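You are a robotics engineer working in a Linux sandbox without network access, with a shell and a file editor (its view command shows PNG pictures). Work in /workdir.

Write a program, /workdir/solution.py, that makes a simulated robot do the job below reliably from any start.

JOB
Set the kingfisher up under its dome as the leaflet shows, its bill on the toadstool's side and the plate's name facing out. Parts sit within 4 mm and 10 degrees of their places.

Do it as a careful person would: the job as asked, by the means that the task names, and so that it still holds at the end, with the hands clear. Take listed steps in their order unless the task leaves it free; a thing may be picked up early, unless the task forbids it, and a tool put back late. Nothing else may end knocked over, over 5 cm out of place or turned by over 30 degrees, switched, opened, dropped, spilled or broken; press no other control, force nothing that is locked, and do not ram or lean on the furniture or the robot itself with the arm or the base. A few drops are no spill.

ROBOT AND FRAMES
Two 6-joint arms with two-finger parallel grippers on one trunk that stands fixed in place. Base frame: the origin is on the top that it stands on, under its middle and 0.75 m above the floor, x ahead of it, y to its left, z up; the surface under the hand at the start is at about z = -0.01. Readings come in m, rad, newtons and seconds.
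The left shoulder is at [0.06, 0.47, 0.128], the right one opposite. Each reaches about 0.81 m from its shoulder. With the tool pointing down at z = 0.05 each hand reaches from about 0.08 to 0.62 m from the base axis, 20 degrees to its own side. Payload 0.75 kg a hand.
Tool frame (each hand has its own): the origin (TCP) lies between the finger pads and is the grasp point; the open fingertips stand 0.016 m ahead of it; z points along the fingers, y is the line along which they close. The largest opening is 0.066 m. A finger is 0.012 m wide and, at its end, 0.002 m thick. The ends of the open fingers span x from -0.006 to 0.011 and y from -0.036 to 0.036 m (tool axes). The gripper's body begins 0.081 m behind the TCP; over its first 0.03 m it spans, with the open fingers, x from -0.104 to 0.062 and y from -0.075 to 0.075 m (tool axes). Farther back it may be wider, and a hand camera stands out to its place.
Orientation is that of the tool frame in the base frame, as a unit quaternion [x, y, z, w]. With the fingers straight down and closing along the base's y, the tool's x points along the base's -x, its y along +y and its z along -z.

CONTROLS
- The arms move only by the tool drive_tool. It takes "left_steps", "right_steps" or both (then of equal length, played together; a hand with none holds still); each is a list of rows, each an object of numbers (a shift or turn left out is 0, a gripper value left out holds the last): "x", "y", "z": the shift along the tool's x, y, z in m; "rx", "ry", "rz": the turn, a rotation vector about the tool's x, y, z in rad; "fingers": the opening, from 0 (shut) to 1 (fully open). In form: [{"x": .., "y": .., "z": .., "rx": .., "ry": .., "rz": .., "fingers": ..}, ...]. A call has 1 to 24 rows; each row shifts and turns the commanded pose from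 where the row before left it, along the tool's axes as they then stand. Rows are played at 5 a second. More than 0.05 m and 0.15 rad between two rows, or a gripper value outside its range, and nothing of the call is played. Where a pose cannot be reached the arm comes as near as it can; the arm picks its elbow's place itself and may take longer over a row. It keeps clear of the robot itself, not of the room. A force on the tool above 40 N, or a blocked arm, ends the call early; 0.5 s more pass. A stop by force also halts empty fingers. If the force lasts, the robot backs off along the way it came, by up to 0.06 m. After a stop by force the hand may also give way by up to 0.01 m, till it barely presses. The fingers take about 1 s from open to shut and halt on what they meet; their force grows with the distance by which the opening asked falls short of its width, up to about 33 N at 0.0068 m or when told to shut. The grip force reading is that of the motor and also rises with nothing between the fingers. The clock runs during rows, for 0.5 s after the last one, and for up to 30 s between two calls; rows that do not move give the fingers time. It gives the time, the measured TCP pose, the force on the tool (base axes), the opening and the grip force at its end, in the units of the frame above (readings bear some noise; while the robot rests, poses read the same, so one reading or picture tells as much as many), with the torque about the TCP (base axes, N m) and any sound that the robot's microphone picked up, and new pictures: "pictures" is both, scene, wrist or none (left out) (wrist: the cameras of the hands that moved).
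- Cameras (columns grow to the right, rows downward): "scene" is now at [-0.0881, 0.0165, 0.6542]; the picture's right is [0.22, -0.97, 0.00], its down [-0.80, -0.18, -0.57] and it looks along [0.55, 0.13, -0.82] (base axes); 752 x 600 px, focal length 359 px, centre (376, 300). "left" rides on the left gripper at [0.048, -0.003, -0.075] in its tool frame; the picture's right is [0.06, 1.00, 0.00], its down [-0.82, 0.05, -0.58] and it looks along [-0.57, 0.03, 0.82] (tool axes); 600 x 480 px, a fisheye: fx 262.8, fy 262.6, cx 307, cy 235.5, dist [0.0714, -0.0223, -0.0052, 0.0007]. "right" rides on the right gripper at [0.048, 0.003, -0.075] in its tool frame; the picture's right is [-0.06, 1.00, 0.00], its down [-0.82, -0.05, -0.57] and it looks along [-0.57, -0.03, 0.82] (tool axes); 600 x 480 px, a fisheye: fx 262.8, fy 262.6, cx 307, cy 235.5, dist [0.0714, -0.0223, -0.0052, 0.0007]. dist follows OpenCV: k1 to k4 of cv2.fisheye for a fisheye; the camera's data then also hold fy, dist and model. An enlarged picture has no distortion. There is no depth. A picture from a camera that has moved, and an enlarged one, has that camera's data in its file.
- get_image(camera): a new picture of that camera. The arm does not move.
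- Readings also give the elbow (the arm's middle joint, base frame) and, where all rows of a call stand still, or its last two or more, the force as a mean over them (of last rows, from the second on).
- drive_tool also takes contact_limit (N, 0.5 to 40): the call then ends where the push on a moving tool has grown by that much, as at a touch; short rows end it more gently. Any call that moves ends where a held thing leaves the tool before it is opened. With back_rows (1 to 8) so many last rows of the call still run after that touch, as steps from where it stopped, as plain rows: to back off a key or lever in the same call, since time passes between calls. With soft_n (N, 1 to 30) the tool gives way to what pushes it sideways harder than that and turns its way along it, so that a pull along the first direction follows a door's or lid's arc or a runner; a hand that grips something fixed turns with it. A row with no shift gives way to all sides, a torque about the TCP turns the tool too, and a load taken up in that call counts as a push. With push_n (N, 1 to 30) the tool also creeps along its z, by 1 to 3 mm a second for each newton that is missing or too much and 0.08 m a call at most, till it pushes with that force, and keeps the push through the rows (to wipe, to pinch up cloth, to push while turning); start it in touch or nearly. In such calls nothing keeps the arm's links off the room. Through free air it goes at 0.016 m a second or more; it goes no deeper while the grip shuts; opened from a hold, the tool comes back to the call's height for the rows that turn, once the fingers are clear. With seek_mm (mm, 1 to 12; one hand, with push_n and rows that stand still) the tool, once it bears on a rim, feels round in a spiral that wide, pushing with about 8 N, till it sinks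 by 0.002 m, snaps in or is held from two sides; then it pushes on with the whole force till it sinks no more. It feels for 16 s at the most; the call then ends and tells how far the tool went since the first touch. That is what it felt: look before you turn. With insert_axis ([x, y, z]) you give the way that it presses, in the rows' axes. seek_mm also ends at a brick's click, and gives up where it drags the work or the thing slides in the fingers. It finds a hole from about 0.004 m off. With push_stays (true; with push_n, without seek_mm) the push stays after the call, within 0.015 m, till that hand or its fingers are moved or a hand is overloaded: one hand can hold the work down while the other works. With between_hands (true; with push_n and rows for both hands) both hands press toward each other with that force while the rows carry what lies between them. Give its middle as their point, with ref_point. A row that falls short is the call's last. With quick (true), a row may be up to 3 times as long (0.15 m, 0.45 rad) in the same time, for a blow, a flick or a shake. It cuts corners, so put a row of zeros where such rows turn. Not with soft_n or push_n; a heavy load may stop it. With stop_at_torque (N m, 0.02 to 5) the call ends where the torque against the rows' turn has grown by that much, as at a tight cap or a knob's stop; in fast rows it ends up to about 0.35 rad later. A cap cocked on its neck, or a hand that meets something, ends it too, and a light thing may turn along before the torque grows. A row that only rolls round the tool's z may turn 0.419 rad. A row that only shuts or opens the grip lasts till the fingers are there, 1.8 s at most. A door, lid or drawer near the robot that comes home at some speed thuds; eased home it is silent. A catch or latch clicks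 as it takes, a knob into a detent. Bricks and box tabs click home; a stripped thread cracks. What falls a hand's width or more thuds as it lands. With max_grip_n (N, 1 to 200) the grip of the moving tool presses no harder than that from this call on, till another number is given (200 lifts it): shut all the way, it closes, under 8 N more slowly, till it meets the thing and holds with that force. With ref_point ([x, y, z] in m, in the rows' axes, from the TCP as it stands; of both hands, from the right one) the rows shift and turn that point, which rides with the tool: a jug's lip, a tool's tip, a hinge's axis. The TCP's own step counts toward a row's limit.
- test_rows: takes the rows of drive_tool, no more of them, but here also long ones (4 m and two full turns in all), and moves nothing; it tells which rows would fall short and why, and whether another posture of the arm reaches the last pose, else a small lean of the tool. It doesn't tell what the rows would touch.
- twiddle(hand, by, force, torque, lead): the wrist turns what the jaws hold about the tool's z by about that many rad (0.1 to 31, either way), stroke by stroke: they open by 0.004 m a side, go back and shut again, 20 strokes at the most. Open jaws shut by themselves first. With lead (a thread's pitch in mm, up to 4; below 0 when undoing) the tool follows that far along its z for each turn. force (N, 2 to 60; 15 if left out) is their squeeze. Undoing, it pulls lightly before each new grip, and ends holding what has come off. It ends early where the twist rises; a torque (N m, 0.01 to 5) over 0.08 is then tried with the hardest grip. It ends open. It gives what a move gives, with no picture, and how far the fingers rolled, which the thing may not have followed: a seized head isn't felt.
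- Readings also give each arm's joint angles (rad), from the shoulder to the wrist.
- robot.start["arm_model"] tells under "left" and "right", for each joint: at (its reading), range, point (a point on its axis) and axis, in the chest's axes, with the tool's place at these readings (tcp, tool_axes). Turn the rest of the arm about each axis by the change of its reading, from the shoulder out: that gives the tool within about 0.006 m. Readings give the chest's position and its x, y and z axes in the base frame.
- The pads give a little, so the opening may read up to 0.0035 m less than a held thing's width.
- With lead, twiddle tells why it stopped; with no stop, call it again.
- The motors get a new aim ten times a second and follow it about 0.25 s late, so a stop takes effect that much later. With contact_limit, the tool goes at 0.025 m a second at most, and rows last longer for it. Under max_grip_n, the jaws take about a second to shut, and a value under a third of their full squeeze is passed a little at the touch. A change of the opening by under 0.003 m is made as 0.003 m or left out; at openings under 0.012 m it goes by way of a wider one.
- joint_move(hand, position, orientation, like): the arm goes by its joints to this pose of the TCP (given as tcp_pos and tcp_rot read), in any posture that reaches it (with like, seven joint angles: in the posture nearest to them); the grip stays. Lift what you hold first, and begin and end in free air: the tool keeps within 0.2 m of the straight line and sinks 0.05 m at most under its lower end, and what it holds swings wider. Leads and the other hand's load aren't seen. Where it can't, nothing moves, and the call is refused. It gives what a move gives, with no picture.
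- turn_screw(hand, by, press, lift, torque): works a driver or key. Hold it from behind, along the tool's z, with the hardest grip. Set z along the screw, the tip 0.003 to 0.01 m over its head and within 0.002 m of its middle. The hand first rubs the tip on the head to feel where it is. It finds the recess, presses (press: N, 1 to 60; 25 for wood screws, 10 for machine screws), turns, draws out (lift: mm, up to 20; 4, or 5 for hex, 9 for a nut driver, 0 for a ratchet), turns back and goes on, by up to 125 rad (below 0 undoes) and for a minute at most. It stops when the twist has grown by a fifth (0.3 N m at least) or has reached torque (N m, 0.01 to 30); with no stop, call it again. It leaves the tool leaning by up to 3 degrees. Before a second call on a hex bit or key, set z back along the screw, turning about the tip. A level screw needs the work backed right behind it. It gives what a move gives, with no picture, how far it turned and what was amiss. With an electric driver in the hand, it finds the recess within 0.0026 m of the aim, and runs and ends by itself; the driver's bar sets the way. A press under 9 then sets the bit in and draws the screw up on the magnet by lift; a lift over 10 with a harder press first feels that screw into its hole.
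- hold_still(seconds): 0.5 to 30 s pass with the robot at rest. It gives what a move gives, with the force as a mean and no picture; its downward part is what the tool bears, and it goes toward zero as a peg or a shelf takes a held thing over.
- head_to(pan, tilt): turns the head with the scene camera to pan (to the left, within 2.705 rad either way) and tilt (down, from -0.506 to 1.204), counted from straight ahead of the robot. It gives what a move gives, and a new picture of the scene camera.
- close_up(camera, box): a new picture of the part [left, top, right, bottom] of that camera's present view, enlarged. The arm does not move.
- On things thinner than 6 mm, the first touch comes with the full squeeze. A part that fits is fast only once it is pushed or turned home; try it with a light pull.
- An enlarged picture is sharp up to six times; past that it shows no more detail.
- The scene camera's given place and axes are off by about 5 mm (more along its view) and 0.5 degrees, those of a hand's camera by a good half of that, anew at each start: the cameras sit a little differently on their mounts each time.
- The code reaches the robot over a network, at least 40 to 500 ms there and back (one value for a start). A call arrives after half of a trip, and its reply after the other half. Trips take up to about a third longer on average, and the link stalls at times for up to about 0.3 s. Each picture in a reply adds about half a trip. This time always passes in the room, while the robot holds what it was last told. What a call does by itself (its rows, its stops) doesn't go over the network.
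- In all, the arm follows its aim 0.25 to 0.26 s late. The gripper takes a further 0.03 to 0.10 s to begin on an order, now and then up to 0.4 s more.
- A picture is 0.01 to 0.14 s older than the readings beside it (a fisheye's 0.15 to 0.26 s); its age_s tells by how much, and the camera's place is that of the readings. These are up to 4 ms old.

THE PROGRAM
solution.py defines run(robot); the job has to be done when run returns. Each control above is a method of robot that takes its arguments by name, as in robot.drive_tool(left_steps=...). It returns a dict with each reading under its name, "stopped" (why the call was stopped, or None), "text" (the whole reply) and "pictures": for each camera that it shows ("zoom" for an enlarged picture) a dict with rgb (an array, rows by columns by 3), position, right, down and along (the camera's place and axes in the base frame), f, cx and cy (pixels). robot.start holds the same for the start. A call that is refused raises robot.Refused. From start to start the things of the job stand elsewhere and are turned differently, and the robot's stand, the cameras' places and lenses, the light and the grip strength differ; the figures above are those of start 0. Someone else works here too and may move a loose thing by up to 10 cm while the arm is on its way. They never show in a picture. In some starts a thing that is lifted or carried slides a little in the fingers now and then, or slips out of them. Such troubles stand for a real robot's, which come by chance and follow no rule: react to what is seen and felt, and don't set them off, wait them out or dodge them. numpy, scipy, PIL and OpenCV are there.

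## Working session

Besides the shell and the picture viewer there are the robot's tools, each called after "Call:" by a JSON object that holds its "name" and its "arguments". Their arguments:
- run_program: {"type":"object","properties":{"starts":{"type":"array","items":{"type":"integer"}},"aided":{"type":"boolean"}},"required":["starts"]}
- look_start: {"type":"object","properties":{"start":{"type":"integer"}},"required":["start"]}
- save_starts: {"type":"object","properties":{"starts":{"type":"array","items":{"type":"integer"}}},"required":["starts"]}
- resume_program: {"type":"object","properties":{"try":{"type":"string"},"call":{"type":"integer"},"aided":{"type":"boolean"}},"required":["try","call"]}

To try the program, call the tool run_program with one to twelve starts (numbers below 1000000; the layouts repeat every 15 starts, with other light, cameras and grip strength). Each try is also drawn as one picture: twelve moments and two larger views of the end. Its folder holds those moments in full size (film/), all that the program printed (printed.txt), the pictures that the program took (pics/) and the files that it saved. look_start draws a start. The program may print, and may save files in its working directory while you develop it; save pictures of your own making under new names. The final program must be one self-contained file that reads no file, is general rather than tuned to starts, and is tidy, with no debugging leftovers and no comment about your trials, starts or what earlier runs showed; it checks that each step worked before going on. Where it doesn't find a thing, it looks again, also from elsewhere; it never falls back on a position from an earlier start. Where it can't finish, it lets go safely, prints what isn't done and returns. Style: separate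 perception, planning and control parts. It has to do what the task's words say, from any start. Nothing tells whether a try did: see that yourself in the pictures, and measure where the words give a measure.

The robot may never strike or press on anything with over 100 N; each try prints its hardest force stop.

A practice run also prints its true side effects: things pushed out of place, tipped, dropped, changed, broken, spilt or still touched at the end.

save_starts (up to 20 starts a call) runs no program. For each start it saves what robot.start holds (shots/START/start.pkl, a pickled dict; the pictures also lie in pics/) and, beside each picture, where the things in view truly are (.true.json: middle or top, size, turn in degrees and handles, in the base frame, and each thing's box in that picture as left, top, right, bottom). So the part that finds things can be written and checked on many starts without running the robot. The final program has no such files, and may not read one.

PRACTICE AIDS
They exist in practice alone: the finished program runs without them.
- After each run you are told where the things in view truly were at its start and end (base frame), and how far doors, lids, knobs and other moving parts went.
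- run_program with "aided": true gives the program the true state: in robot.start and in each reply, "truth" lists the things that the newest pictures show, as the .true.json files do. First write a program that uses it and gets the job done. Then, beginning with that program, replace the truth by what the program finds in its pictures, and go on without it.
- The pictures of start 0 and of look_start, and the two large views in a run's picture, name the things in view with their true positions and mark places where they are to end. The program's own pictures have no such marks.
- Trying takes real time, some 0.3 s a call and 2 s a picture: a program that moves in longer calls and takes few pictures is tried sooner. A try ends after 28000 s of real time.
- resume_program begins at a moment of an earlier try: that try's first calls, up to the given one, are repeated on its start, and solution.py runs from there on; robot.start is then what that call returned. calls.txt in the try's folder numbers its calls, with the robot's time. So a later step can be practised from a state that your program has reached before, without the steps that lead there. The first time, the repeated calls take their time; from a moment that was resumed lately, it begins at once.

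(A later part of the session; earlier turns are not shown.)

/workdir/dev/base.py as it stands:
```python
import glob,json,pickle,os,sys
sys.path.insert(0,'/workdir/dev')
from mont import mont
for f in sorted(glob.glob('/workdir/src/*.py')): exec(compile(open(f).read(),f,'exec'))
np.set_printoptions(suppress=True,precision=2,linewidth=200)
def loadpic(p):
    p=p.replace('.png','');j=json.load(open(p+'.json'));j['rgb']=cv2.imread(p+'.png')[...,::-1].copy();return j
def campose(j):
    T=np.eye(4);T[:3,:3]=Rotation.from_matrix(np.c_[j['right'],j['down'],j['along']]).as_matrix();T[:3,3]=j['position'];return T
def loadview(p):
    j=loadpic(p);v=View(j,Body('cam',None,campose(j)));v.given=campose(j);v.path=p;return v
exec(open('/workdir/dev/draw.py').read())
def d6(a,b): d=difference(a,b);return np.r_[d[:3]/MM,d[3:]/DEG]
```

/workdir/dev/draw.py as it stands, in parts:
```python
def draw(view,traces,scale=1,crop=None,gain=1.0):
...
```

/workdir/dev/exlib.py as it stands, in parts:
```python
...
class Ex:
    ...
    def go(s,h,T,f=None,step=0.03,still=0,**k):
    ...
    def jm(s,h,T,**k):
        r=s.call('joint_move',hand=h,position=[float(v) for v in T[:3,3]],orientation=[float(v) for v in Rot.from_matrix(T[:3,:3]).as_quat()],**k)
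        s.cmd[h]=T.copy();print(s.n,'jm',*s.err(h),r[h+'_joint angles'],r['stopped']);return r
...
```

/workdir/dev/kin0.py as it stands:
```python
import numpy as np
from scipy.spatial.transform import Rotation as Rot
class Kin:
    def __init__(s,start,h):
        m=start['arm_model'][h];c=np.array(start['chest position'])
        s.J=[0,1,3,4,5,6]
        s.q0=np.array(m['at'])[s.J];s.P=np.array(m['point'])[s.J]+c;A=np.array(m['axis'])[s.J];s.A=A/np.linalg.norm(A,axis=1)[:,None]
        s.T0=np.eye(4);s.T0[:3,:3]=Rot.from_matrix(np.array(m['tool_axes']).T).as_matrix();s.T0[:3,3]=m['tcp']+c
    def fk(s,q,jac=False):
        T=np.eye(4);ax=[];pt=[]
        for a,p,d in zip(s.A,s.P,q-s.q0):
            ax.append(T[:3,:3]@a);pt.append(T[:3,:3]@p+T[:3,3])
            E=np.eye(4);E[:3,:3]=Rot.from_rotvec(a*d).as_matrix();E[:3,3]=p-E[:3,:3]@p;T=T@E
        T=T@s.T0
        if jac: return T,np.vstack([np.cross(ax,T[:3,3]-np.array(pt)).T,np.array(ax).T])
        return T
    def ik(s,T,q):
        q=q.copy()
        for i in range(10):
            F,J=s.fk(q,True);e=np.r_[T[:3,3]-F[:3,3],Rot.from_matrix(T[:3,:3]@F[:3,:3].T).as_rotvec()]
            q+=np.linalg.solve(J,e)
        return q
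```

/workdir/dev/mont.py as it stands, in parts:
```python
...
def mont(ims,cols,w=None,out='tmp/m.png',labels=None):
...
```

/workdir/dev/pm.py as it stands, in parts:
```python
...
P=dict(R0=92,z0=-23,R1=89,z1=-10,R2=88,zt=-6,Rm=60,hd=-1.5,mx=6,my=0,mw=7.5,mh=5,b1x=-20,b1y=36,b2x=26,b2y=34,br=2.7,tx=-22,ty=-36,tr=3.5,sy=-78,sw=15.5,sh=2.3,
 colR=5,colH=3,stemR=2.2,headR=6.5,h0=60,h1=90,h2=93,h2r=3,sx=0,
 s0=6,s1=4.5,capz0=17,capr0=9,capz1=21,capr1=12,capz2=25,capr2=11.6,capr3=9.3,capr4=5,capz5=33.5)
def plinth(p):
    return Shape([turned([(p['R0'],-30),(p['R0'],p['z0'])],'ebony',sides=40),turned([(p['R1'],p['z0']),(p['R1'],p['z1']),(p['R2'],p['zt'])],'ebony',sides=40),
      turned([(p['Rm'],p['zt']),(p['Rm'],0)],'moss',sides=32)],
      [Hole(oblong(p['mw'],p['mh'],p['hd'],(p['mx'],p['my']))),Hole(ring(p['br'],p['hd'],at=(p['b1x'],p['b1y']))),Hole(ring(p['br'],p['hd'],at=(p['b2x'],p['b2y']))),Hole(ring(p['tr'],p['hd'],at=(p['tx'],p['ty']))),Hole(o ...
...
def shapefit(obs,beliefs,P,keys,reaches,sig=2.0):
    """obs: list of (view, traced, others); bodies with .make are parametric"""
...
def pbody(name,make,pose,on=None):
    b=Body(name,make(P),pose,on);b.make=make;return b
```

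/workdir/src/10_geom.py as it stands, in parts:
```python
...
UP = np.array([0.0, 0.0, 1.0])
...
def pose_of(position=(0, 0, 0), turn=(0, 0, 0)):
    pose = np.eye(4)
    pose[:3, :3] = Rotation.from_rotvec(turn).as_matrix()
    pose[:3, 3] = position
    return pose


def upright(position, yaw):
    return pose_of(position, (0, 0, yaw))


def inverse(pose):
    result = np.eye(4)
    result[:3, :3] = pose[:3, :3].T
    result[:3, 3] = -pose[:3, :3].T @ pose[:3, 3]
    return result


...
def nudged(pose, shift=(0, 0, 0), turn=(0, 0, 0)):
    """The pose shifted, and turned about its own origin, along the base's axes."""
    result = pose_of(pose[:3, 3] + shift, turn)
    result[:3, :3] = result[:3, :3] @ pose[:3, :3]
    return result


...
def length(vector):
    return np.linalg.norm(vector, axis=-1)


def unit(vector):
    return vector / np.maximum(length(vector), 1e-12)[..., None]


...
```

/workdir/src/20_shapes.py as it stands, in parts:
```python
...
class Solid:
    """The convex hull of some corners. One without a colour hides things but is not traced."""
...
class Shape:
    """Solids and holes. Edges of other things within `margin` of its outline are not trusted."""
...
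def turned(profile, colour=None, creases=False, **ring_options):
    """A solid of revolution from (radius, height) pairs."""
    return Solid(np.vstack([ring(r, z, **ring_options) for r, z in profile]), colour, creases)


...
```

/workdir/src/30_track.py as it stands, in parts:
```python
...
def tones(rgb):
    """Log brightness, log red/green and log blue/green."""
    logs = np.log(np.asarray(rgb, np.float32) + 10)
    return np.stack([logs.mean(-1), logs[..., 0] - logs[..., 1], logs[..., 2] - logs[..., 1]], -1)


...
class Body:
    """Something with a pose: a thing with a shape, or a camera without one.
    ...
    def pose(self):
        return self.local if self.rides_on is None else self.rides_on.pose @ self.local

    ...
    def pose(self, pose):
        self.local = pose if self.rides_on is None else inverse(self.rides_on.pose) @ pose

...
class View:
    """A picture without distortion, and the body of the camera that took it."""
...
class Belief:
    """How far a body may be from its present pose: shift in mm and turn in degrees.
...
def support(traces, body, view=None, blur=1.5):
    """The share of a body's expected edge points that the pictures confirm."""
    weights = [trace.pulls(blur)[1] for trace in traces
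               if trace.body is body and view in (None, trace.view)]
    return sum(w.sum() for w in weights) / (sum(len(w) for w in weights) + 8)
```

View /workdir/tmp/m.png

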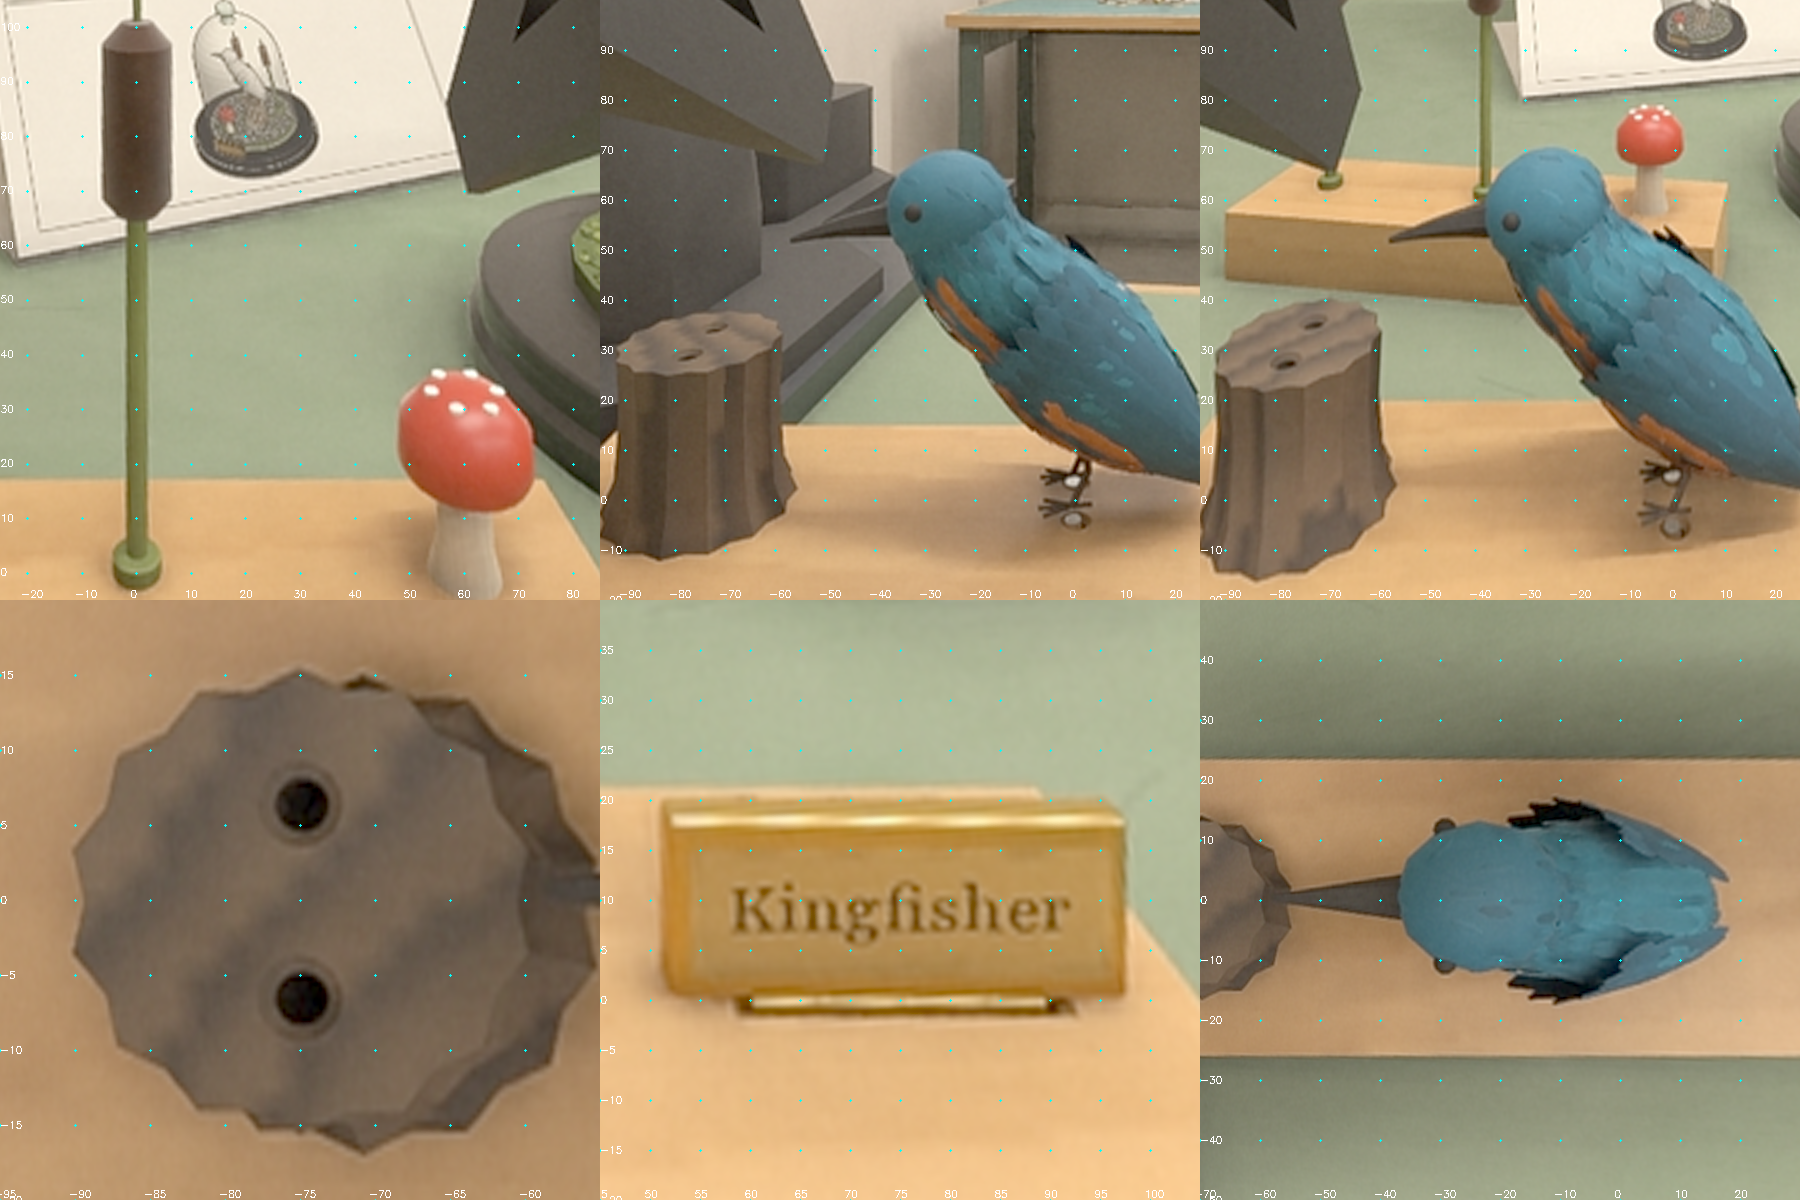

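```bash
cd /workdir; cat >> dev/pm.py <<'E'
MOUNT=np.eye(4);MOUNT[:3,:3]=Rotation.from_euler('ZXY',[86.58,-35.05,-0.03],degrees=True).as_matrix();MOUNT[:3,3]=np.array([47.75,-2.85,-75.5])*MM
base.COLOURS['finger']=((0,4.0),(-.1,.2),(-.5,0.05))
P.update(fx0=-4,fx1=6,fx2=4,fz0=16,fy0=0,ft=2,gx0=-14,gx1=16,gx2=14,gy0=1,gy1=22)
def mkf(s):
    return lambda p: Shape([Solid(np.array([(p['fx0'],p['fy0'],p['fz0']),(p['fx1'],p['fy0'],16),(p['fx0'],p['ft'],p['fz0']),(p['fx1'],p['ft'],16),
        (p['gx0'],p['gy0'],-30),(p['gx1'],p['gy0'],-30),(p['gx0'],p['gy1'],-30),(p['gx1'],p['gy1'],-30)])*[1,s,1],'finger')],margin=1)
FL,FR=mkf(1),mkf(-1)
E
cat > tmp/a.py <<'E'
import sys;sys.path.insert(0,'dev')
from pm import *
F=sorted(glob.glob('runs/004_start0/pics/*zoom.png'))
cam=Body('c',None,MOUNT.copy());ims=[]
for i,o in ((1,.0659),(5,.02)):
    v=View(loadpic(F[i]),cam);fs=[pbody('f',FL,pose_of((0,o/2,0))),pbody('f',FR,pose_of((0,-o/2,0)))]
    tr=fit([v],fs,[],[],(5,));ims.append(draw(v,tr,gain=2.5))
a=np.dstack([cv2.cvtColor(pickle.load(open(f'shots/{s}/start.pkl','rb'))['pictures']['left']['rgb'],cv2.COLOR_RGB2GRAY) for s in (1,3,5)])
ims.append(a[100:480,115:495])
mont(ims,3)
E
python3 tmp/a.py
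```

```text
(no output)
```

View /workdir/tmp/m.png

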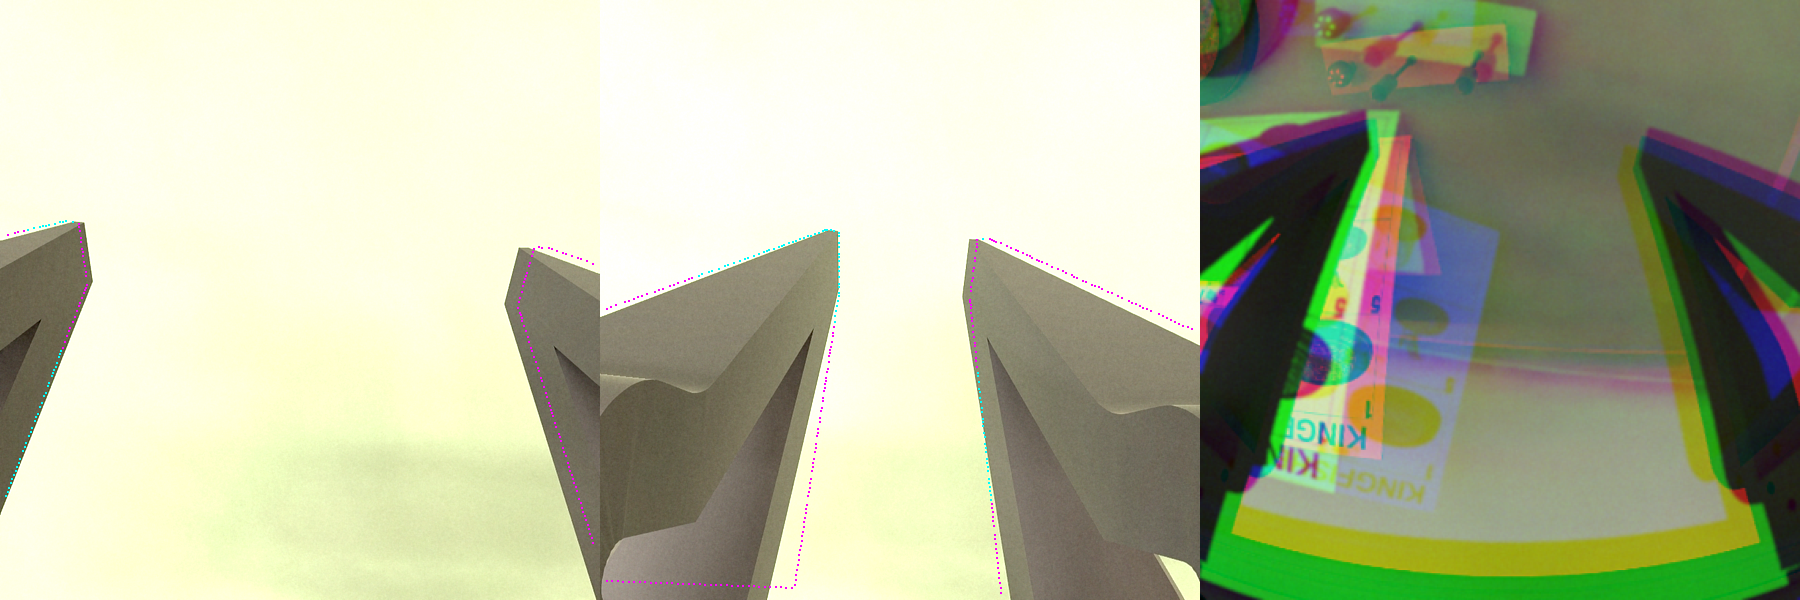

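```bash
cd /workdir; cat >> dev/pm.py <<'E'
def undist(c,f=500,cx=300,cy=250):
    K=np.array([[c['f'],0,c['cx']-.5],[0,c['fy'],c['cy']-.5],[0,0,1]]);N=np.array([[f,0,cx-.5],[0,f,cy-.5],[0,0,1.]])
    m=cv2.fisheye.initUndistortRectifyMap(K,np.array(c['dist']),np.eye(3),N,(600,500),cv2.CV_32FC1)
    return dict(rgb=cv2.remap(c['rgb'],*m,cv2.INTER_CUBIC),f=f,cx=cx,cy=cy)
def mkf(s):
    def mk(p):
        base_=[(p['gx0'],p['gy0'],-30),(p['gx1'],p['gy0'],-30),(p['gx0']+3,p['gy1'],-30),(p['gx2'],p['gy1'],-30)]
        return Shape([Solid(np.array([(p['fx0'],p['fy0'],p['fz0']),(p['fx1'],p['fy0'],p['fz1']),(p['fx0'],p['ft'],p['fz0']),(p['fx1'],p['ft'],p['fz1'])]+base_)*[1,s,1],'finger',True),
          Solid(np.array([(x,y,-29.5) for x,y,z in base_]+[(x,y,-65) for x in (-22,24) for y in (4,30)])*[1,s,1])],margin=1)
    return mk
FL,FR=mkf(1),mkf(-1);P.update(fz1=16,gy0=2.5,gx1=15,gx2=14)
E
cat > tmp/a.py <<'E'
import sys;sys.path.insert(0,'dev')
from pm import *
F=sorted(glob.glob('runs/004_start0/pics/*zoom.png'))
cam=Body('c',None,MOUNT.copy());obs=[]
fg=lambda o:[pbody('f',FL,pose_of((0,o/2,0))),pbody('f',FR,pose_of((0,-o/2,0)))]
for i,o in enumerate((.0659,.0659,.04,.04,.02,.02,0,0)):
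    obs.append((View(loadpic(F[i]),cam),fg(o),[]))
keys='fx0 fx1 fz0 fz1 fy0 ft gx0 gx1 gx2 gy0 gy1'.split()
bel=[Belief(cam,1.5,.2)]
tr=shapefit(obs,bel,P,keys,(20,12,8,5,3,3),sig=5);print(d6(cam.pose,MOUNT))
for s in range(1,15):
  for h in ('left','right'):
    st=pickle.load(open(f'shots/{s}/start.pkl','rb'));c=st['pictures'][h]
    T=np.eye(4);T[:3,:3]=Rotation.from_quat(st[h+'_tcp_rot']).as_matrix();T[:3,3]=st[h+'_tcp_pos']
    cb=Body('c',None,inverse(T)@campose(c));v=View(undist(c),cb);b=Belief(cb,1.5,.2);f=fg(.0659)
    fit([v],f,[],[b],(30,15,8,4,3));obs.append((v,f,[]));bel.append(b)
tr=shapefit(obs,bel,P,keys,(5,3,3),sig=5)
D=np.array([d6(b.body.pose,b.expected) for b in bel]);print(D.mean(0),D.std(0),abs(D).max(0),D[0])
mont([draw(obs[i][0],tr,gain=2) for i in (0,5,12)],3)
E
python3 tmp/a.py
```

```text
fx0=-5.34?, fx1=4.73?, fz0=8.84, fz1=8.79?, fy0=-0.15, ft=1.09, gx0=-18.89?, gx1=12.59?, gx2=14.11?, gy0=3.68, gy1=15.12
[  0.85   0.87 -11.15   0.2   -0.14  -0.  ]
fx0=-3.28, fx1=6.69, fz0=10.23, fz1=9.98, fy0=-0.08, ft=1.23, gx0=-16.72, gx1=14.76, gx2=15.74, gy0=3.43, gy1=15.84
[-0.03  0.49 -2.69 -0.02 -0.04 -0.03] [2.09 1.47 5.48 0.15 0.15 0.19] [ 4.4   3.92 13.37  0.3   0.45  0.53] [  1.98   1.06 -10.75   0.27   0.45   0.05]
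```

View /workdir/tmp/m.png

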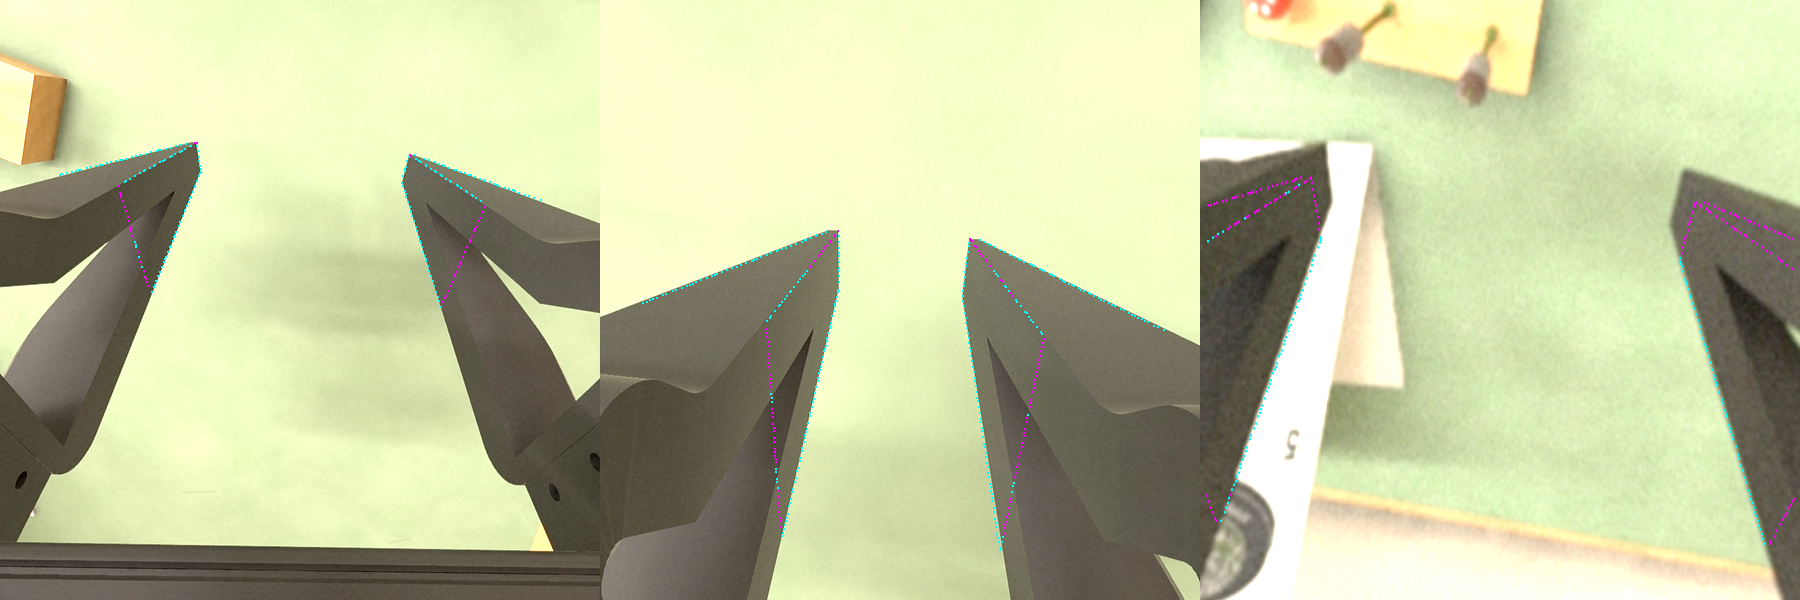

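```bash
cd /workdir; sed -i "s/\*\[1,s,1\],'finger',True)/*[1,s,1],'finger')/" dev/pm.py; echo "P.update(fx0=-4,fx1=6,fy0=0,ft=1.2,gx0=-19.5,gx1=15.3,gx2=16.4,gy0=4,gy1=18)" >> dev/pm.py; sed -i "s/fz0 fz1 fy0/fz0 fy0/; s/gx0 gx1 gx2/gx0 gx2/" tmp/a.py; cat >> tmp/a.py <<'E'
print(np.array([support(tr,o[1][0],o[0]) for o in obs]));print(D[1::2].mean(0),D[2::2].mean(0))
E
python3 tmp/a.py
```

```text
fx0=-5.47?, fx1=5.14?, fz0=16.29?, fy0=-0.15, ft=-0.09, gx0=-21.75?, gx2=14.97?, gy0=4.44, gy1=19.25
[ 0.54  0.5  -3.86  0.02 -0.03 -0.1 ]
fx0=-2.39, fx1=7.60, fz0=16.21, fy0=-0.16, ft=1.23, gx0=-18.82, gx2=17.60, gy0=4.37, gy1=19.05
[-0.03  0.48 -0.45 -0.   -0.01 -0.07] [2.37 1.6  2.96 0.18 0.13 0.24] [5.37 4.2  5.88 0.36 0.32 0.6 ] [ 2.94  0.45 -4.37  0.01  0.32 -0.12]
[0.83 0.84 0.82 0.85 0.81 0.85 0.6  0.4  0.83 0.85 0.84 0.85 0.84 0.85 0.84 0.85 0.85 0.85 0.84 0.84 0.84 0.84 0.85 0.7  0.83 0.84 0.84 0.82 0.84 0.83 0.84 0.84 0.84 0.85 0.84 0.85]
[-0.98 -0.08 -0.37 -0.12 -0.07 -0.18] [ 0.7   1.05 -0.25  0.11  0.03  0.04]
```

```bash
cd /workdir; sed -i "s/sides=40/sides=48/g; s/sides=32/sides=24/" dev/pm.py; cat >> dev/pm.py <<'E'
P.update(fx0=-2.39, fx1=7.60, fz0=16.21, fy0=-0.16, ft=1.23, gx0=-18.82, gx2=17.60, gy0=4.37, gy1=19.05)
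P.update(z0=-26.36, R1=89.11, z1=-9.06, R2=87.74, zt=-7.02, Rm=61.85, hd=-1.08, mx=5.93, mw=8.33, mh=5.27, b1x=-22.02, b1y=35.80, b2x=25.96, b2y=35.79, br=2.21, tx=-20.03, ty=-38.11, tr=3.26, sy=-78.40, sw=15.73, sh=2.77)
E
cat > tmp/a.py <<'E'
import sys;sys.path.insert(0,'dev')
from pm import *
from kin0 import Kin
vs=[loadview('runs/002_start0/pics/007_zoom.png')]+[loadview(f) for f in sorted(glob.glob('runs/004_start0/pics/*zoom.png'))[11:15]]+[loadview('runs/003_start0/pics/044_zoom.png')]
b=pbody('p',plinth,upright([0.335,0.099,0.02],-94*DEG))
for v in vs: fit([v],[b],[],[Belief(v.camera,20,5 if v is not vs[0] else .3)],(60,30,15,8))
tr=shapefit([(v,[b],[]) for v in vs],[Belief(v.camera,20,5) for v in vs],P,'z0 R1 z1 R2 zt Rm hd mx mw mh b1x b1y b2x b2y br tx ty tr sy sw sh'.split(),(5,3,3))
K=Kin(pickle.load(open('shots/0/start.pkl','rb')),'left');q=np.array([0.935, 0.251, 1.728, -0.026, 0.909, 0.084])
M=nudged(MOUNT,np.array([2.94,.45,-4.37])*MM,np.array([0,.32,-.12])*DEG)
for i,f in enumerate(sorted(glob.glob('runs/003_start0/pics/*left.png'))[1:38]):
    j=loadpic(f);c=Body('c',None,campose(j));v=View(undist(j,330,300,450),c)
    fit([v],[b],[],[Belief(c,20,5)],(40,20,10,5,3,3))
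    T=c.pose@inverse(M);G=campose(j)@inverse(MOUNT)
    if i==0:T0,G0=T,G
    if i%2==0: print(i+1,d6(G,G0)[:3],d6(T,G),np.round((K.ik(T,q)-K.ik(G,q))*1e3,1))
E
python3 tmp/a.py
```

```text
z0=-26.39, R1=89.12, z1=-9.16, R2=87.85, zt=-7.10, Rm=62.04, hd=-1.11, mx=5.93, mw=8.34, mh=5.26, b1x=-22.03, b1y=35.83, b2x=25.97, b2y=35.80, br=2.21, tx=-20.05, ty=-38.15, tr=3.26, sy=-78.43, sw=15.71, sh=2.76
1 [0. 0. 0.] [-2.19  6.93  6.42 -1.19  0.93 -0.47] [-19.2 -32.5  25.4  39.9  -0.  -44.5]
3 [ 1.29 -2.2  -1.71] [-1.69  1.08  1.26 -1.27  0.58 -1.66] [-12.  -13.3  17.3  39.8 -15.8 -58.9]
5 [ 4.88 -3.89 -1.33] [-2.12  1.26  1.15 -1.3   0.51 -1.66] [-11.2 -15.   20.5  39.2 -18.5 -57.8]
7 [ 7.49 -3.89 -0.47] [-2.03  0.96  1.04 -1.3   0.48 -1.66] [-10.8 -14.   19.6  38.5 -18.7 -56.9]
9 [ 7.4  -3.84 -0.5 ] [-1.76  1.09  1.13 -1.33  0.45 -1.66] [-11.4 -14.3  19.8  38.6 -19.3 -57.6]
11 [ 5.77 -5.13 -0.22] [-1.32  1.51  0.85 -1.35  0.46 -1.61] [-12.9 -14.4  21.   39.2 -20.8 -58.4]
13 [ 2.38 -4.79 -3.  ] [-0.84  1.17  1.7  -1.38  0.45 -1.63] [-13.3 -14.2  17.6  39.2 -18.4 -59.4]
15 [ 0.83 -2.3  -6.39] [-1.51  0.48  1.76 -1.31  0.6  -1.68] [-11.8 -12.5  14.3  40.4 -14.2 -59.4]
17 [ 0.53  0.51 -9.14] [-1.53  0.3   1.78 -1.32  0.54 -1.66] [-11.  -12.5  14.5  38.9 -15.1 -57.9]
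19 [  0.26   3.29 -11.67] [-1.31  0.78  1.04 -1.34  0.58 -1.63] [-12.5 -12.1  16.5  40.3 -17.1 -59.7]
21 [  0.26   3.29 -11.67] [-1.39  0.9   0.92 -1.32  0.58 -1.64] [-12.4 -12.2  17.   39.9 -17.3 -59.7]
23 [  0.09   2.11 -11.23] [-1.54  1.43  0.79 -1.26  0.65 -1.67] [-13.2 -12.8  18.1  40.8 -16.4 -61.4]
25 [ 1.19 -2.43 -6.94] [-1.89  1.6   0.49 -1.2   0.64 -1.66] [-12.4 -13.1  19.6  40.1 -16.8 -59.8]
27 [ 1.52 -2.72 -4.88] [-1.82  1.05  0.61 -1.38  0.55 -1.64] [-11.9 -13.6  20.5  40.1 -20.6 -58.5]
29 [ 0.55 -2.64 -4.55] [-1.35  0.74  1.19 -1.39  0.55 -1.68] [-12.4 -13.   17.4  40.2 -18.5 -59.6]
31 [ 0.65 -2.65 -2.96] [-1.61  0.95  0.98 -1.32  0.64 -1.69] [-12.4 -12.7  17.4  40.4 -16.8 -59.6]
33 [ 0.65 -2.65 -2.96] [-1.59  0.94  1.11 -1.3   0.66 -1.69] [-12.5 -12.6  16.6  40.5 -15.7 -59.8]
35 [ 1.43 -4.42 -2.52] [-1.74  1.17  1.11 -1.26  0.64 -1.66] [-12.2 -13.1  17.5  40.1 -15.6 -59. ]
37 [ 2.15 -5.26 -2.7 ] [-1.84  1.01  1.33 -1.25  0.57 -1.63] [-11.3 -13.5  17.5  38.9 -15.8 -57.1]
```

```bash
cd /workdir; cat > tmp/a.py <<'E'
import sys;sys.path.insert(0,'dev')
from pm import *
def st(rgb):
    t=tones(cv2.GaussianBlur(rgb,(0,0),1.5)).reshape(-1,3)
    g=(t[:,1]<0.02)&(t[:,2]<-0.2)&(t[:,0]>4.0);w=(t[:,1]>0.25)&(t[:,2]<-0.42)&(t[:,0]>4.4)
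    return np.r_[np.median(t[g],0),np.median(t[w],0) if w.sum()>50 else [0,0,0]]
for s in range(15):
    p=pickle.load(open(f'shots/{s}/start.pkl','rb'))['pictures']
    print(s,st(p['scene']['rgb']),st(p['left']['rgb']))
for f in ['runs/002_start0/pics/007_zoom','runs/002_start0/pics/008_zoom','runs/002_start0/pics/009_zoom','runs/002_start0/pics/010_zoom','runs/002_start0/pics/012_zoom','runs/003_start0/pics/052_zoom','runs/004_start0/pics/003_zoom','runs/004_start0/pics/018_zoom','runs/004_start0/pics/037_zoom','runs/004_start0/pics/050_zoom']:
    j=loadpic(f);print(f[5:],j['f'],st(j['rgb']))
v=loadview('runs/002_start0/pics/012_zoom');v.camera.pose=nudged(v.camera.pose,np.array([-1.86,5.89,7.55])*MM,np.array([-.38,.25,-.98])*DEG)
base.COLOURS['glass']=((2,6),(-1,1),(-2,1))
def dome(p): return Shape([turned([(68,0),(68,p['dz'])]+[(68*np.cos(a),p['dz']+p['dh']*np.sin(a)) for a in np.radians([12,24,36,48,60,72,84])],'glass',sides=36),turned([(p['k0r'],p['k0z']),(p['kr'],p['k1z']),(p['kr'],p['k2z']),(p['k3r'],189)],'glass')])
P.update(dz=112,dh=55,k0r=9,k0z=175,kr=14,k1z=178,k2z=186,k3r=10)
d=pbody('d',dome,upright([.246,-.123,-.01],0))
tr=shapefit([(v,[d],[])],[Belief(d,(3,3,1),.1)],P,'dz dh kr k1z k2z k3r'.split(),(16,10,6,4,3),sig=4);print(d.pose[:3,3]*1e3)
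cv2.imwrite('tmp/m.png',draw(v,tr,gain=1.5))
E
python3 tmp/a.py
```

```text
0 [ 4.71 -0.05 -0.34  4.8   0.3  -0.51] [ 4.75 -0.06 -0.3   4.9   0.33 -0.47]
1 [ 4.66 -0.08 -0.29  4.75  0.29 -0.48] [ 4.54 -0.04 -0.32  4.73  0.35 -0.48]
2 [ 5.03 -0.06 -0.33  5.05  0.3  -0.51] [ 4.71 -0.09 -0.3   4.73  0.32 -0.51]
3 [ 5.01 -0.07 -0.28  4.86  0.33 -0.5 ] [ 4.77 -0.1  -0.29  4.98  0.29 -0.47]
4 [ 4.88 -0.08 -0.3   4.93  0.3  -0.5 ] [ 4.93 -0.04 -0.33  5.08  0.33 -0.52]
5 [ 4.9  -0.04 -0.29  4.92  0.32 -0.48] [ 4.77 -0.05 -0.3   4.91  0.33 -0.49]
6 [ 4.67 -0.07 -0.33  4.77  0.29 -0.51] [ 4.56 -0.08 -0.33  4.77  0.31 -0.52]
7 [ 4.68 -0.06 -0.33  4.75  0.31 -0.51] [ 4.73 -0.11 -0.3   4.89  0.27 -0.45]
8 [ 4.84 -0.07 -0.31  4.92  0.29 -0.47] [ 4.65 -0.09 -0.31  4.76  0.32 -0.52]
9 [ 4.65 -0.07 -0.32  4.69  0.3  -0.5 ] [ 4.49 -0.06 -0.31  4.6   0.35 -0.48]
10 [ 4.9  -0.08 -0.34  4.93  0.3  -0.54] [ 4.83 -0.09 -0.34  4.92  0.3  -0.53]
11 [ 4.64 -0.02 -0.32  4.74  0.34 -0.5 ] [ 4.69 -0.05 -0.32  4.92  0.33 -0.47]
12 [ 4.47 -0.03 -0.34  4.62  0.32 -0.51] [ 4.54 -0.05 -0.33  4.77  0.33 -0.46]
13 [ 4.69 -0.07 -0.31  4.79  0.3  -0.49] [ 4.58 -0.1  -0.29  4.75  0.29 -0.48]
14 [ 4.6  -0.04 -0.33  4.71  0.31 -0.49] [ 4.54 -0.06 -0.32  4.67  0.36 -0.51]
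002_start0/pics/007_zoom 2534.0 [ 4.48 -0.05 -0.34  0.    0.    0.  ]
002_start0/pics/008_zoom 2534.0 [ 4.4  -0.04 -0.34  4.59  0.39 -0.58]
002_start0/pics/009_zoom 2347.4 [ 4.48 -0.05 -0.33  4.65  0.37 -0.53]
002_start0/pics/010_zoom 3856.5 [ 4.42 -0.04 -0.33  4.62  0.37 -0.54]
002_start0/pics/012_zoom 2153.9 [ 4.54 -0.05 -0.33  0.    0.    0.  ]
003_start0/pics/052_zoom 1495.7 [ 4.62 -0.05 -0.34  4.63  0.38 -0.57]
004_start0/pics/003_zoom 335.4 [ 4.79 -0.06 -0.3   5.04  0.32 -0.46]
004_start0/pics/018_zoom 374.1 [ 4.76 -0.06 -0.3   4.91  0.35 -0.55]
004_start0/pics/037_zoom 374.1 [ 4.84 -0.06 -0.29  4.92  0.34 -0.52]
004_start0/pics/050_zoom 907.2 [ 5.   -0.06 -0.28  4.97  0.33 -0.48]
dz=99.10?, dh=58.77?, kr=13.67, k1z=176.70?, k2z=186.40?, k3r=10.00?
[ 244.99 -122.23  -10.93]
```

View /workdir/tmp/m.png

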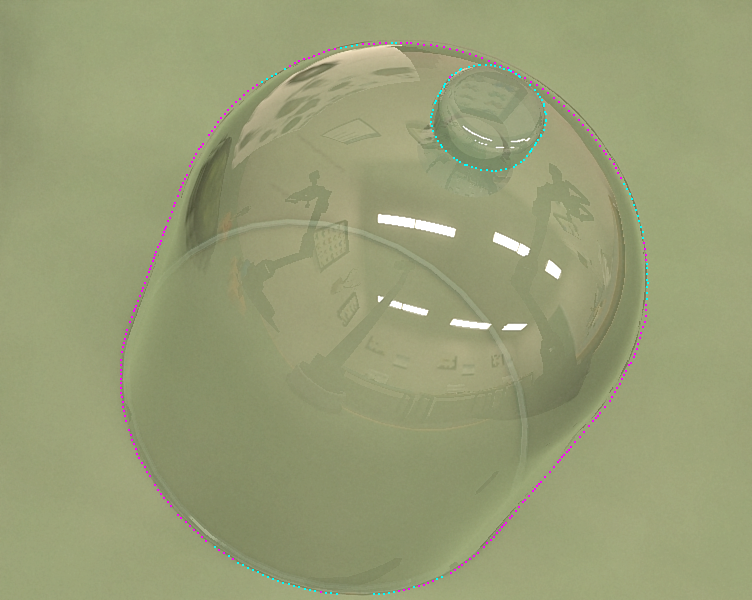

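```bash
cd /workdir; cat > src/50_chain.py <<'E'
# ----------------------------------------------------------------------------
# Planning: the arm's kinematics
# ----------------------------------------------------------------------------

class Chain:
    """A six-joint arm: waist, shoulder (from upright), elbow, roll, pitch and spin."""

    def __init__(self, model, chest):
        points = np.array(model["point"]) + chest
        self.shoulder = points[1]
        upper, fore = points[3] - points[1], points[5] - points[3]
        self.upper, self.fore = length(upper), length(fore)
        self.hand = length(np.array(model["tcp"]) + chest - points[5])
        crank = model["at"][3] - np.arccos(unit(upper) @ unit(fore))
        self.limits = np.delete(model["range"], 2, 0) + np.c_[[0, crank, -crank, 0, 0, 0]]

    def links(self, joints):
        """The poses of the upper arm, the forearm and the tool, each with z along the link."""
        upper = upright(self.shoulder, joints[0]) @ pose_of(turn=(0, joints[1], 0))
        fore = upper @ pose_of(UP * self.upper, (0, joints[2], 0))
        wrist = fore @ pose_of(UP * self.fore, Rotation.from_euler("ZYZ", joints[3:]).as_rotvec())
        return upper, fore, wrist @ pose_of(UP * self.hand)

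    def tool(self, joints):
        return self.links(joints)[2]

    def joints(self, tool, near=np.zeros(6)):
        """The elbow-up posture for a pose; out of reach the arm is stretched toward it."""
        x, y, z = tool[:3, 3] - self.hand * tool[:3, 2] - self.shoulder
        cosine = (x * x + y * y + z * z - self.upper ** 2 - self.fore ** 2) / (2 * self.upper * self.fore)
        elbow = np.arccos(np.clip(cosine, -1, 1))
        shoulder = np.arctan2(np.hypot(x, y), z) - np.arctan2(self.fore * np.sin(elbow),
                                                              self.upper + self.fore * np.cos(elbow))
        waist = np.arctan2(y, x)
        wrist = Rotation.from_euler("ZY", [waist, shoulder + elbow]).as_matrix().T @ tool[:3, :3]
        postures = [np.array([waist, shoulder, elbow,
                              np.arctan2(side * wrist[1, 2], side * wrist[0, 2]),
                              side * np.arccos(np.clip(wrist[2, 2], -1, 1)),
                              np.arctan2(side * wrist[2, 1], -side * wrist[2, 0])]) for side in (1, -1)]
        return min(postures, key=lambda posture: abs(posture[3] - near[3]))

    def ease(self, joints):
        """How far (rad) a posture is from the joints' ends and from a stretched arm."""
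        return min((joints - self.limits[:, 0]).min(), (self.limits[:, 1] - joints).min(),
                   joints[2] - 0.3)


E
cat src/10_geom.py src/50_chain.py dev/exlib.py > solution.py; cat >> solution.py <<'E'
def run(robot):
    import io,contextlib
    e=Ex(robot);h='left';C=Chain(robot.start['arm_model'][h],robot.start['chest position']);out=[]
    with contextlib.redirect_stdout(io.StringIO()):
      for k,(p,y,t) in enumerate((([0.33,0.33,0.2],-30,30),([0.2,0.4,0.16],-60,0),([0.16,0.22,0.14],-10,30),([0.33,0.11,0.08],-50,30),([0.33,0.11,0.08],-70,0),([0.3,-0.1,0.26],-65,45))):
        T=tool(p,y,t)
        if k==0:e.jm(h,T)
        else:
            U=T.copy();U[2,3]=max(0.22,T[2,3]);V=e.cmd[h].copy();V[2,3]=U[2,3];e.go(h,V);e.go(h,U);e.go(h,T)
        q0=C.joints(T);d=np.array([1,1,-1,1,1,1.])
        for a in (0.03,0.035,0.04,0.045,-0.03,-0.035,-0.04,-0.045,0.03,0.035,0.04):
            q=q0+a*d;e.go(h,C.tool(q),step=0.01,still=1)
            out.append((k,a,q,C.joints(pose(e.last,h),q)))
    pickle.dump(out,open('db.pkl','wb'))
E
```

```text
(no output)
```

Call:
{"name": "run_program", "arguments": {"starts": [0,1,3]}}

```text
start 0: the program ran to its end; ended at 106 s after 82 calls; force stops 0; side effects: none; picture: runs/005_start0/film.png
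truly, at the start (base frame, m): stump middle [0.17, 0.345, 0.023], turned -101.0 degrees; bulrush middle [0.326, 0.369, 0.057], turned -109.0 degrees; bulrush middle [0.306, 0.312, 0.057], turned -109.0 degrees; toadstool middle [0.287, 0.255, 0.024], turned -109.0 degrees; wired kingfisher middle [0.159, 0.287, 0.042], turned -101.0 degrees; kingfisher plate middle [0.142, 0.197, 0.019], turned -101.0 degrees; knobbed dome middle [0.246, -0.123, 0.085], turned -120.0 degrees; groundwork block middle [0.306, 0.312, 0.002], turned -109.0 degrees; bird block middle [0.156, 0.271, 0.002], turned -101.0 degrees; mossy plinth middle [0.335, 0.099, 0.005], turned -94.0 degrees; kingfisher leaflet middle [0.595, 0.097, 0.123], turned -84.0 degrees
truly, at the end (base frame, m): stump middle [0.17, 0.345, 0.023], turned -101.0 degrees; bulrush middle [0.326, 0.369, 0.057], turned -109.0 degrees; bulrush middle [0.306, 0.312, 0.057], turned -109.0 degrees; toadstool middle [0.287, 0.255, 0.024], turned -109.0 degrees; wired kingfisher middle [0.159, 0.287, 0.042], turned -101.0 degrees; kingfisher plate middle [0.142, 0.197, 0.019], turned -101.0 degrees; knobbed dome middle [0.246, -0.123, 0.085], turned -120.0 degrees; mossy plinth middle [0.335, 0.099, 0.005], turned -94.0 degrees; kingfisher leaflet middle [0.595, 0.097, 0.123], turned -84.0 degrees

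start 1: the program ran to its end; ended at 98 s after 82 calls; force stops 0; side effects: none; picture: runs/005_start1/film.png
truly, at the start (base frame, m): stump middle [0.248, 0.455, 0.03], turned -90.0 degrees; bulrush middle [0.367, 0.389, 0.064], turned -94.0 degrees; bulrush middle [0.363, 0.329, 0.064], turned -94.0 degrees; toadstool middle [0.36, 0.269, 0.031], turned -94.0 degrees; wired kingfisher middle [0.248, 0.395, 0.049], turned -90.0 degrees; kingfisher plate middle [0.248, 0.305, 0.026], turned -90.0 degrees; knobbed dome middle [0.272, -0.092, 0.092], turned -129.0 degrees; groundwork block middle [0.363, 0.329, 0.009], turned -94.0 degrees; bird block middle [0.248, 0.38, 0.009], turned -90.0 degrees; kingfisher leaflet middle [0.617, 0.22, 0.13], turned -111.0 degrees; mossy plinth middle [0.333, 0.118, 0.012], turned -92.0 degrees
truly, at the end (base frame, m): stump middle [0.248, 0.455, 0.03], turned -90.0 degrees; bulrush middle [0.367, 0.389, 0.064], turned -94.0 degrees; bulrush middle [0.363, 0.329, 0.064], turned -94.0 degrees; toadstool middle [0.36, 0.269, 0.031], turned -94.0 degrees; wired kingfisher middle [0.248, 0.395, 0.049], turned -90.0 degrees; kingfisher plate middle [0.248, 0.305, 0.026], turned -90.0 degrees; knobbed dome middle [0.272, -0.092, 0.092], turned -129.0 degrees; mossy plinth middle [0.333, 0.118, 0.012], turned -92.0 degrees

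start 3: the program ran to its end; ended at 108 s after 82 calls; force stops 0; side effects: none; picture: runs/005_start3/film.png
truly, at the start (base frame, m): stump middle [0.24, 0.448, 0.024], turned -94.0 degrees; bulrush middle [0.377, 0.404, 0.058], turned -94.0 degrees; bulrush middle [0.373, 0.344, 0.058], turned -94.0 degrees; toadstool middle [0.369, 0.285, 0.025], turned -94.0 degrees; wired kingfisher middle [0.236, 0.389, 0.043], turned -94.0 degrees; kingfisher plate middle [0.229, 0.298, 0.02], turned -94.0 degrees; knobbed dome middle [0.268, -0.046, 0.086], turned -85.0 degrees; groundwork block middle [0.373, 0.344, 0.003], turned -94.0 degrees; bird block middle [0.234, 0.373, 0.003], turned -94.0 degrees; mossy plinth middle [0.335, 0.143, 0.006], turned -92.0 degrees; kingfisher leaflet middle [0.569, 0.126, 0.124], turned -84.0 degrees
truly, at the end (base frame, m): stump middle [0.24, 0.448, 0.024], turned -94.0 degrees; bulrush middle [0.377, 0.404, 0.058], turned -94.0 degrees; bulrush middle [0.373, 0.344, 0.058], turned -94.0 degrees; toadstool middle [0.369, 0.285, 0.025], turned -94.0 degrees; wired kingfisher middle [0.236, 0.389, 0.043], turned -94.0 degrees; kingfisher plate middle [0.229, 0.298, 0.02], turned -94.0 degrees; knobbed dome middle [0.268, -0.046, 0.086], turned -85.0 degrees; mossy plinth middle [0.335, 0.143, 0.006], turned -92.0 degrees; kingfisher leaflet middle [0.569, 0.126, 0.124], turned -84.0 degrees
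```

```bash
cd /workdir; python3 - <<'E'
import pickle,glob,numpy as np
np.set_printoptions(suppress=True,precision=1,linewidth=200)
for n,f in enumerate(sorted(glob.glob('runs/*/db.pkl'))):
    o=pickle.load(open(f,'rb'));print(f)
    for k in range(6):
        E=np.array([(q-m)*1e3 for kk,a,q,m in o if kk==k]);q=[q for kk,a,q,m in o if kk==k][0]
        print(np.round(q*10),E[[1,2,3,9,10]].mean(0),E[5:8].mean(0))
        if n==0 and k==3: print(E.T)
E
```

```text
runs/005_start0/db.pkl
[-4. -3. 20. -0.  9.  1.] [ -1.6   4.6 -15.8   5.    1.6  -5.6] [ -1.6 -22.6   2.7  -7.   -9.4   3.9]
[-4. -4. 22.  0. 15.  6.] [ -2.9   8.  -15.2   3.7   5.9  -0.3] [ -3.7 -12.    1.2  -2.4  -6.   -0.6]
[-15.  -1.  21.   6.  12. -16.] [  2.2   5.  -14.5   7.    6.   -0. ] [ -1.5 -23.8   2.1  -0.1  -4.4  -0.7]
[-9.  4. 18.  1.  5. -1.] [  2.   -0.2 -13.    1.1   1.5   2.1] [ -5.1 -35.6   3.6  -4.5 -10.8  -1.1]
[[  1.1   1.6   3.    1.4  -3.7  -5.4  -3.6  -6.4   1.4   1.7   2. ]
 [  2.9  -0.    1.9  -0.  -34.8 -35.7 -36.3 -34.7   1.6  -0.4  -2.4]
 [-19.5 -13.5 -14.5 -14.3   2.9   3.9   6.    1.  -13.1 -12.9  -9.8]
 [  0.7   3.8  -4.2   0.7  -5.6  -0.6  -9.5  -3.3  -1.5   0.3   4.8]
 [  8.4   1.1  -0.5   5.2  -9.1  -9.8 -15.5  -7.   -0.7   1.8  -0.4]
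 [  2.6   2.9   5.5   1.3   5.2  -2.4   2.5  -3.3   0.3   1.1  -0.5]]
[-9.  6. 13.  0. 12.  3.] [  2.1   0.6 -15.    2.3   4.4   3.2] [ -4.7 -44.1   6.   -4.9 -11.2  -5.3]
[-12.   7.   8.   1.   9.  -0.] [ 2.5 -6.  -7.9  3.5 -5.5 -0.9] [ -2.2 -49.    4.9  -3.8 -10.1   0.3]
runs/005_start1/db.pkl
[-4. -3. 20. -0.  9.  1.] [  3.7   6.4 -17.7  -0.9   4.1   7.6] [ -1.8 -26.1   4.3  -3.2  -7.1  -1.2]
[-4. -4. 22.  0. 15.  6.] [ -1.8   7.  -15.    4.5   6.3  -0.2] [  4.7 -15.4   1.7  -7.3  -3.4   4.6]
[-15.  -1.  21.   6.  12. -16.] [ -2.1   5.7 -11.5   7.1   5.1  -4. ] [ -5.5 -26.1   4.4   0.5  -3.2  -4. ]
[-9.  4. 18.  1.  5. -1.] [  1.4   0.1 -10.6   2.5  -0.2   2.7] [ -3.6 -34.4   1.9  -7.9 -10.1   8.1]
[-9.  6. 13.  0. 12.  3.] [ 2.  -4.4 -8.5  2.5  0.9  3.4] [ -1.1 -41.5   3.9  -4.9  -9.5  -0.3]
[-12.   7.   8.   1.   9.  -0.] [-0.  -9.6 -1.5  6.6 -8.8 -2.8] [ -2.6 -51.3   9.3  -2.5 -15.9   0.1]
runs/005_start3/db.pkl
[-4. -3. 20. -0.  9.  1.] [  2.    3.3 -15.3   0.7   1.7   4.9] [ -3.4 -21.6   1.7   2.9  -7.6  -6.3]
[-4. -4. 22.  0. 15.  6.] [ -5.1  13.2 -15.9   3.6   1.5  -3.8] [  3.6 -12.4   1.3  -5.2  -4.2   5.3]
[-15.  -1.  21.   6.  12. -16.] [ -0.5   4.8 -13.9   5.6   5.6  -0.3] [ -0.9 -22.8   2.6   0.1  -4.7  -0.6]
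[-9.  4. 18.  1.  5. -1.] [  0.4   0.2 -12.8   2.7  -0.1  -0.1] [ -4.4 -35.8   3.3   2.1  -6.7  -8.3]
[-9.  6. 13.  0. 12.  3.] [  1.9   0.8 -17.8  -0.6   5.8   2.2] [ -2.3 -44.7   6.4  -3.3  -9.1  -2.1]
[-12.   7.   8.   1.   9.  -0.] [ -0.7  -3.1 -12.    6.   -3.7  -2.5] [ -2.3 -51.2   7.7  -0.3 -10.5  -2. ]
```

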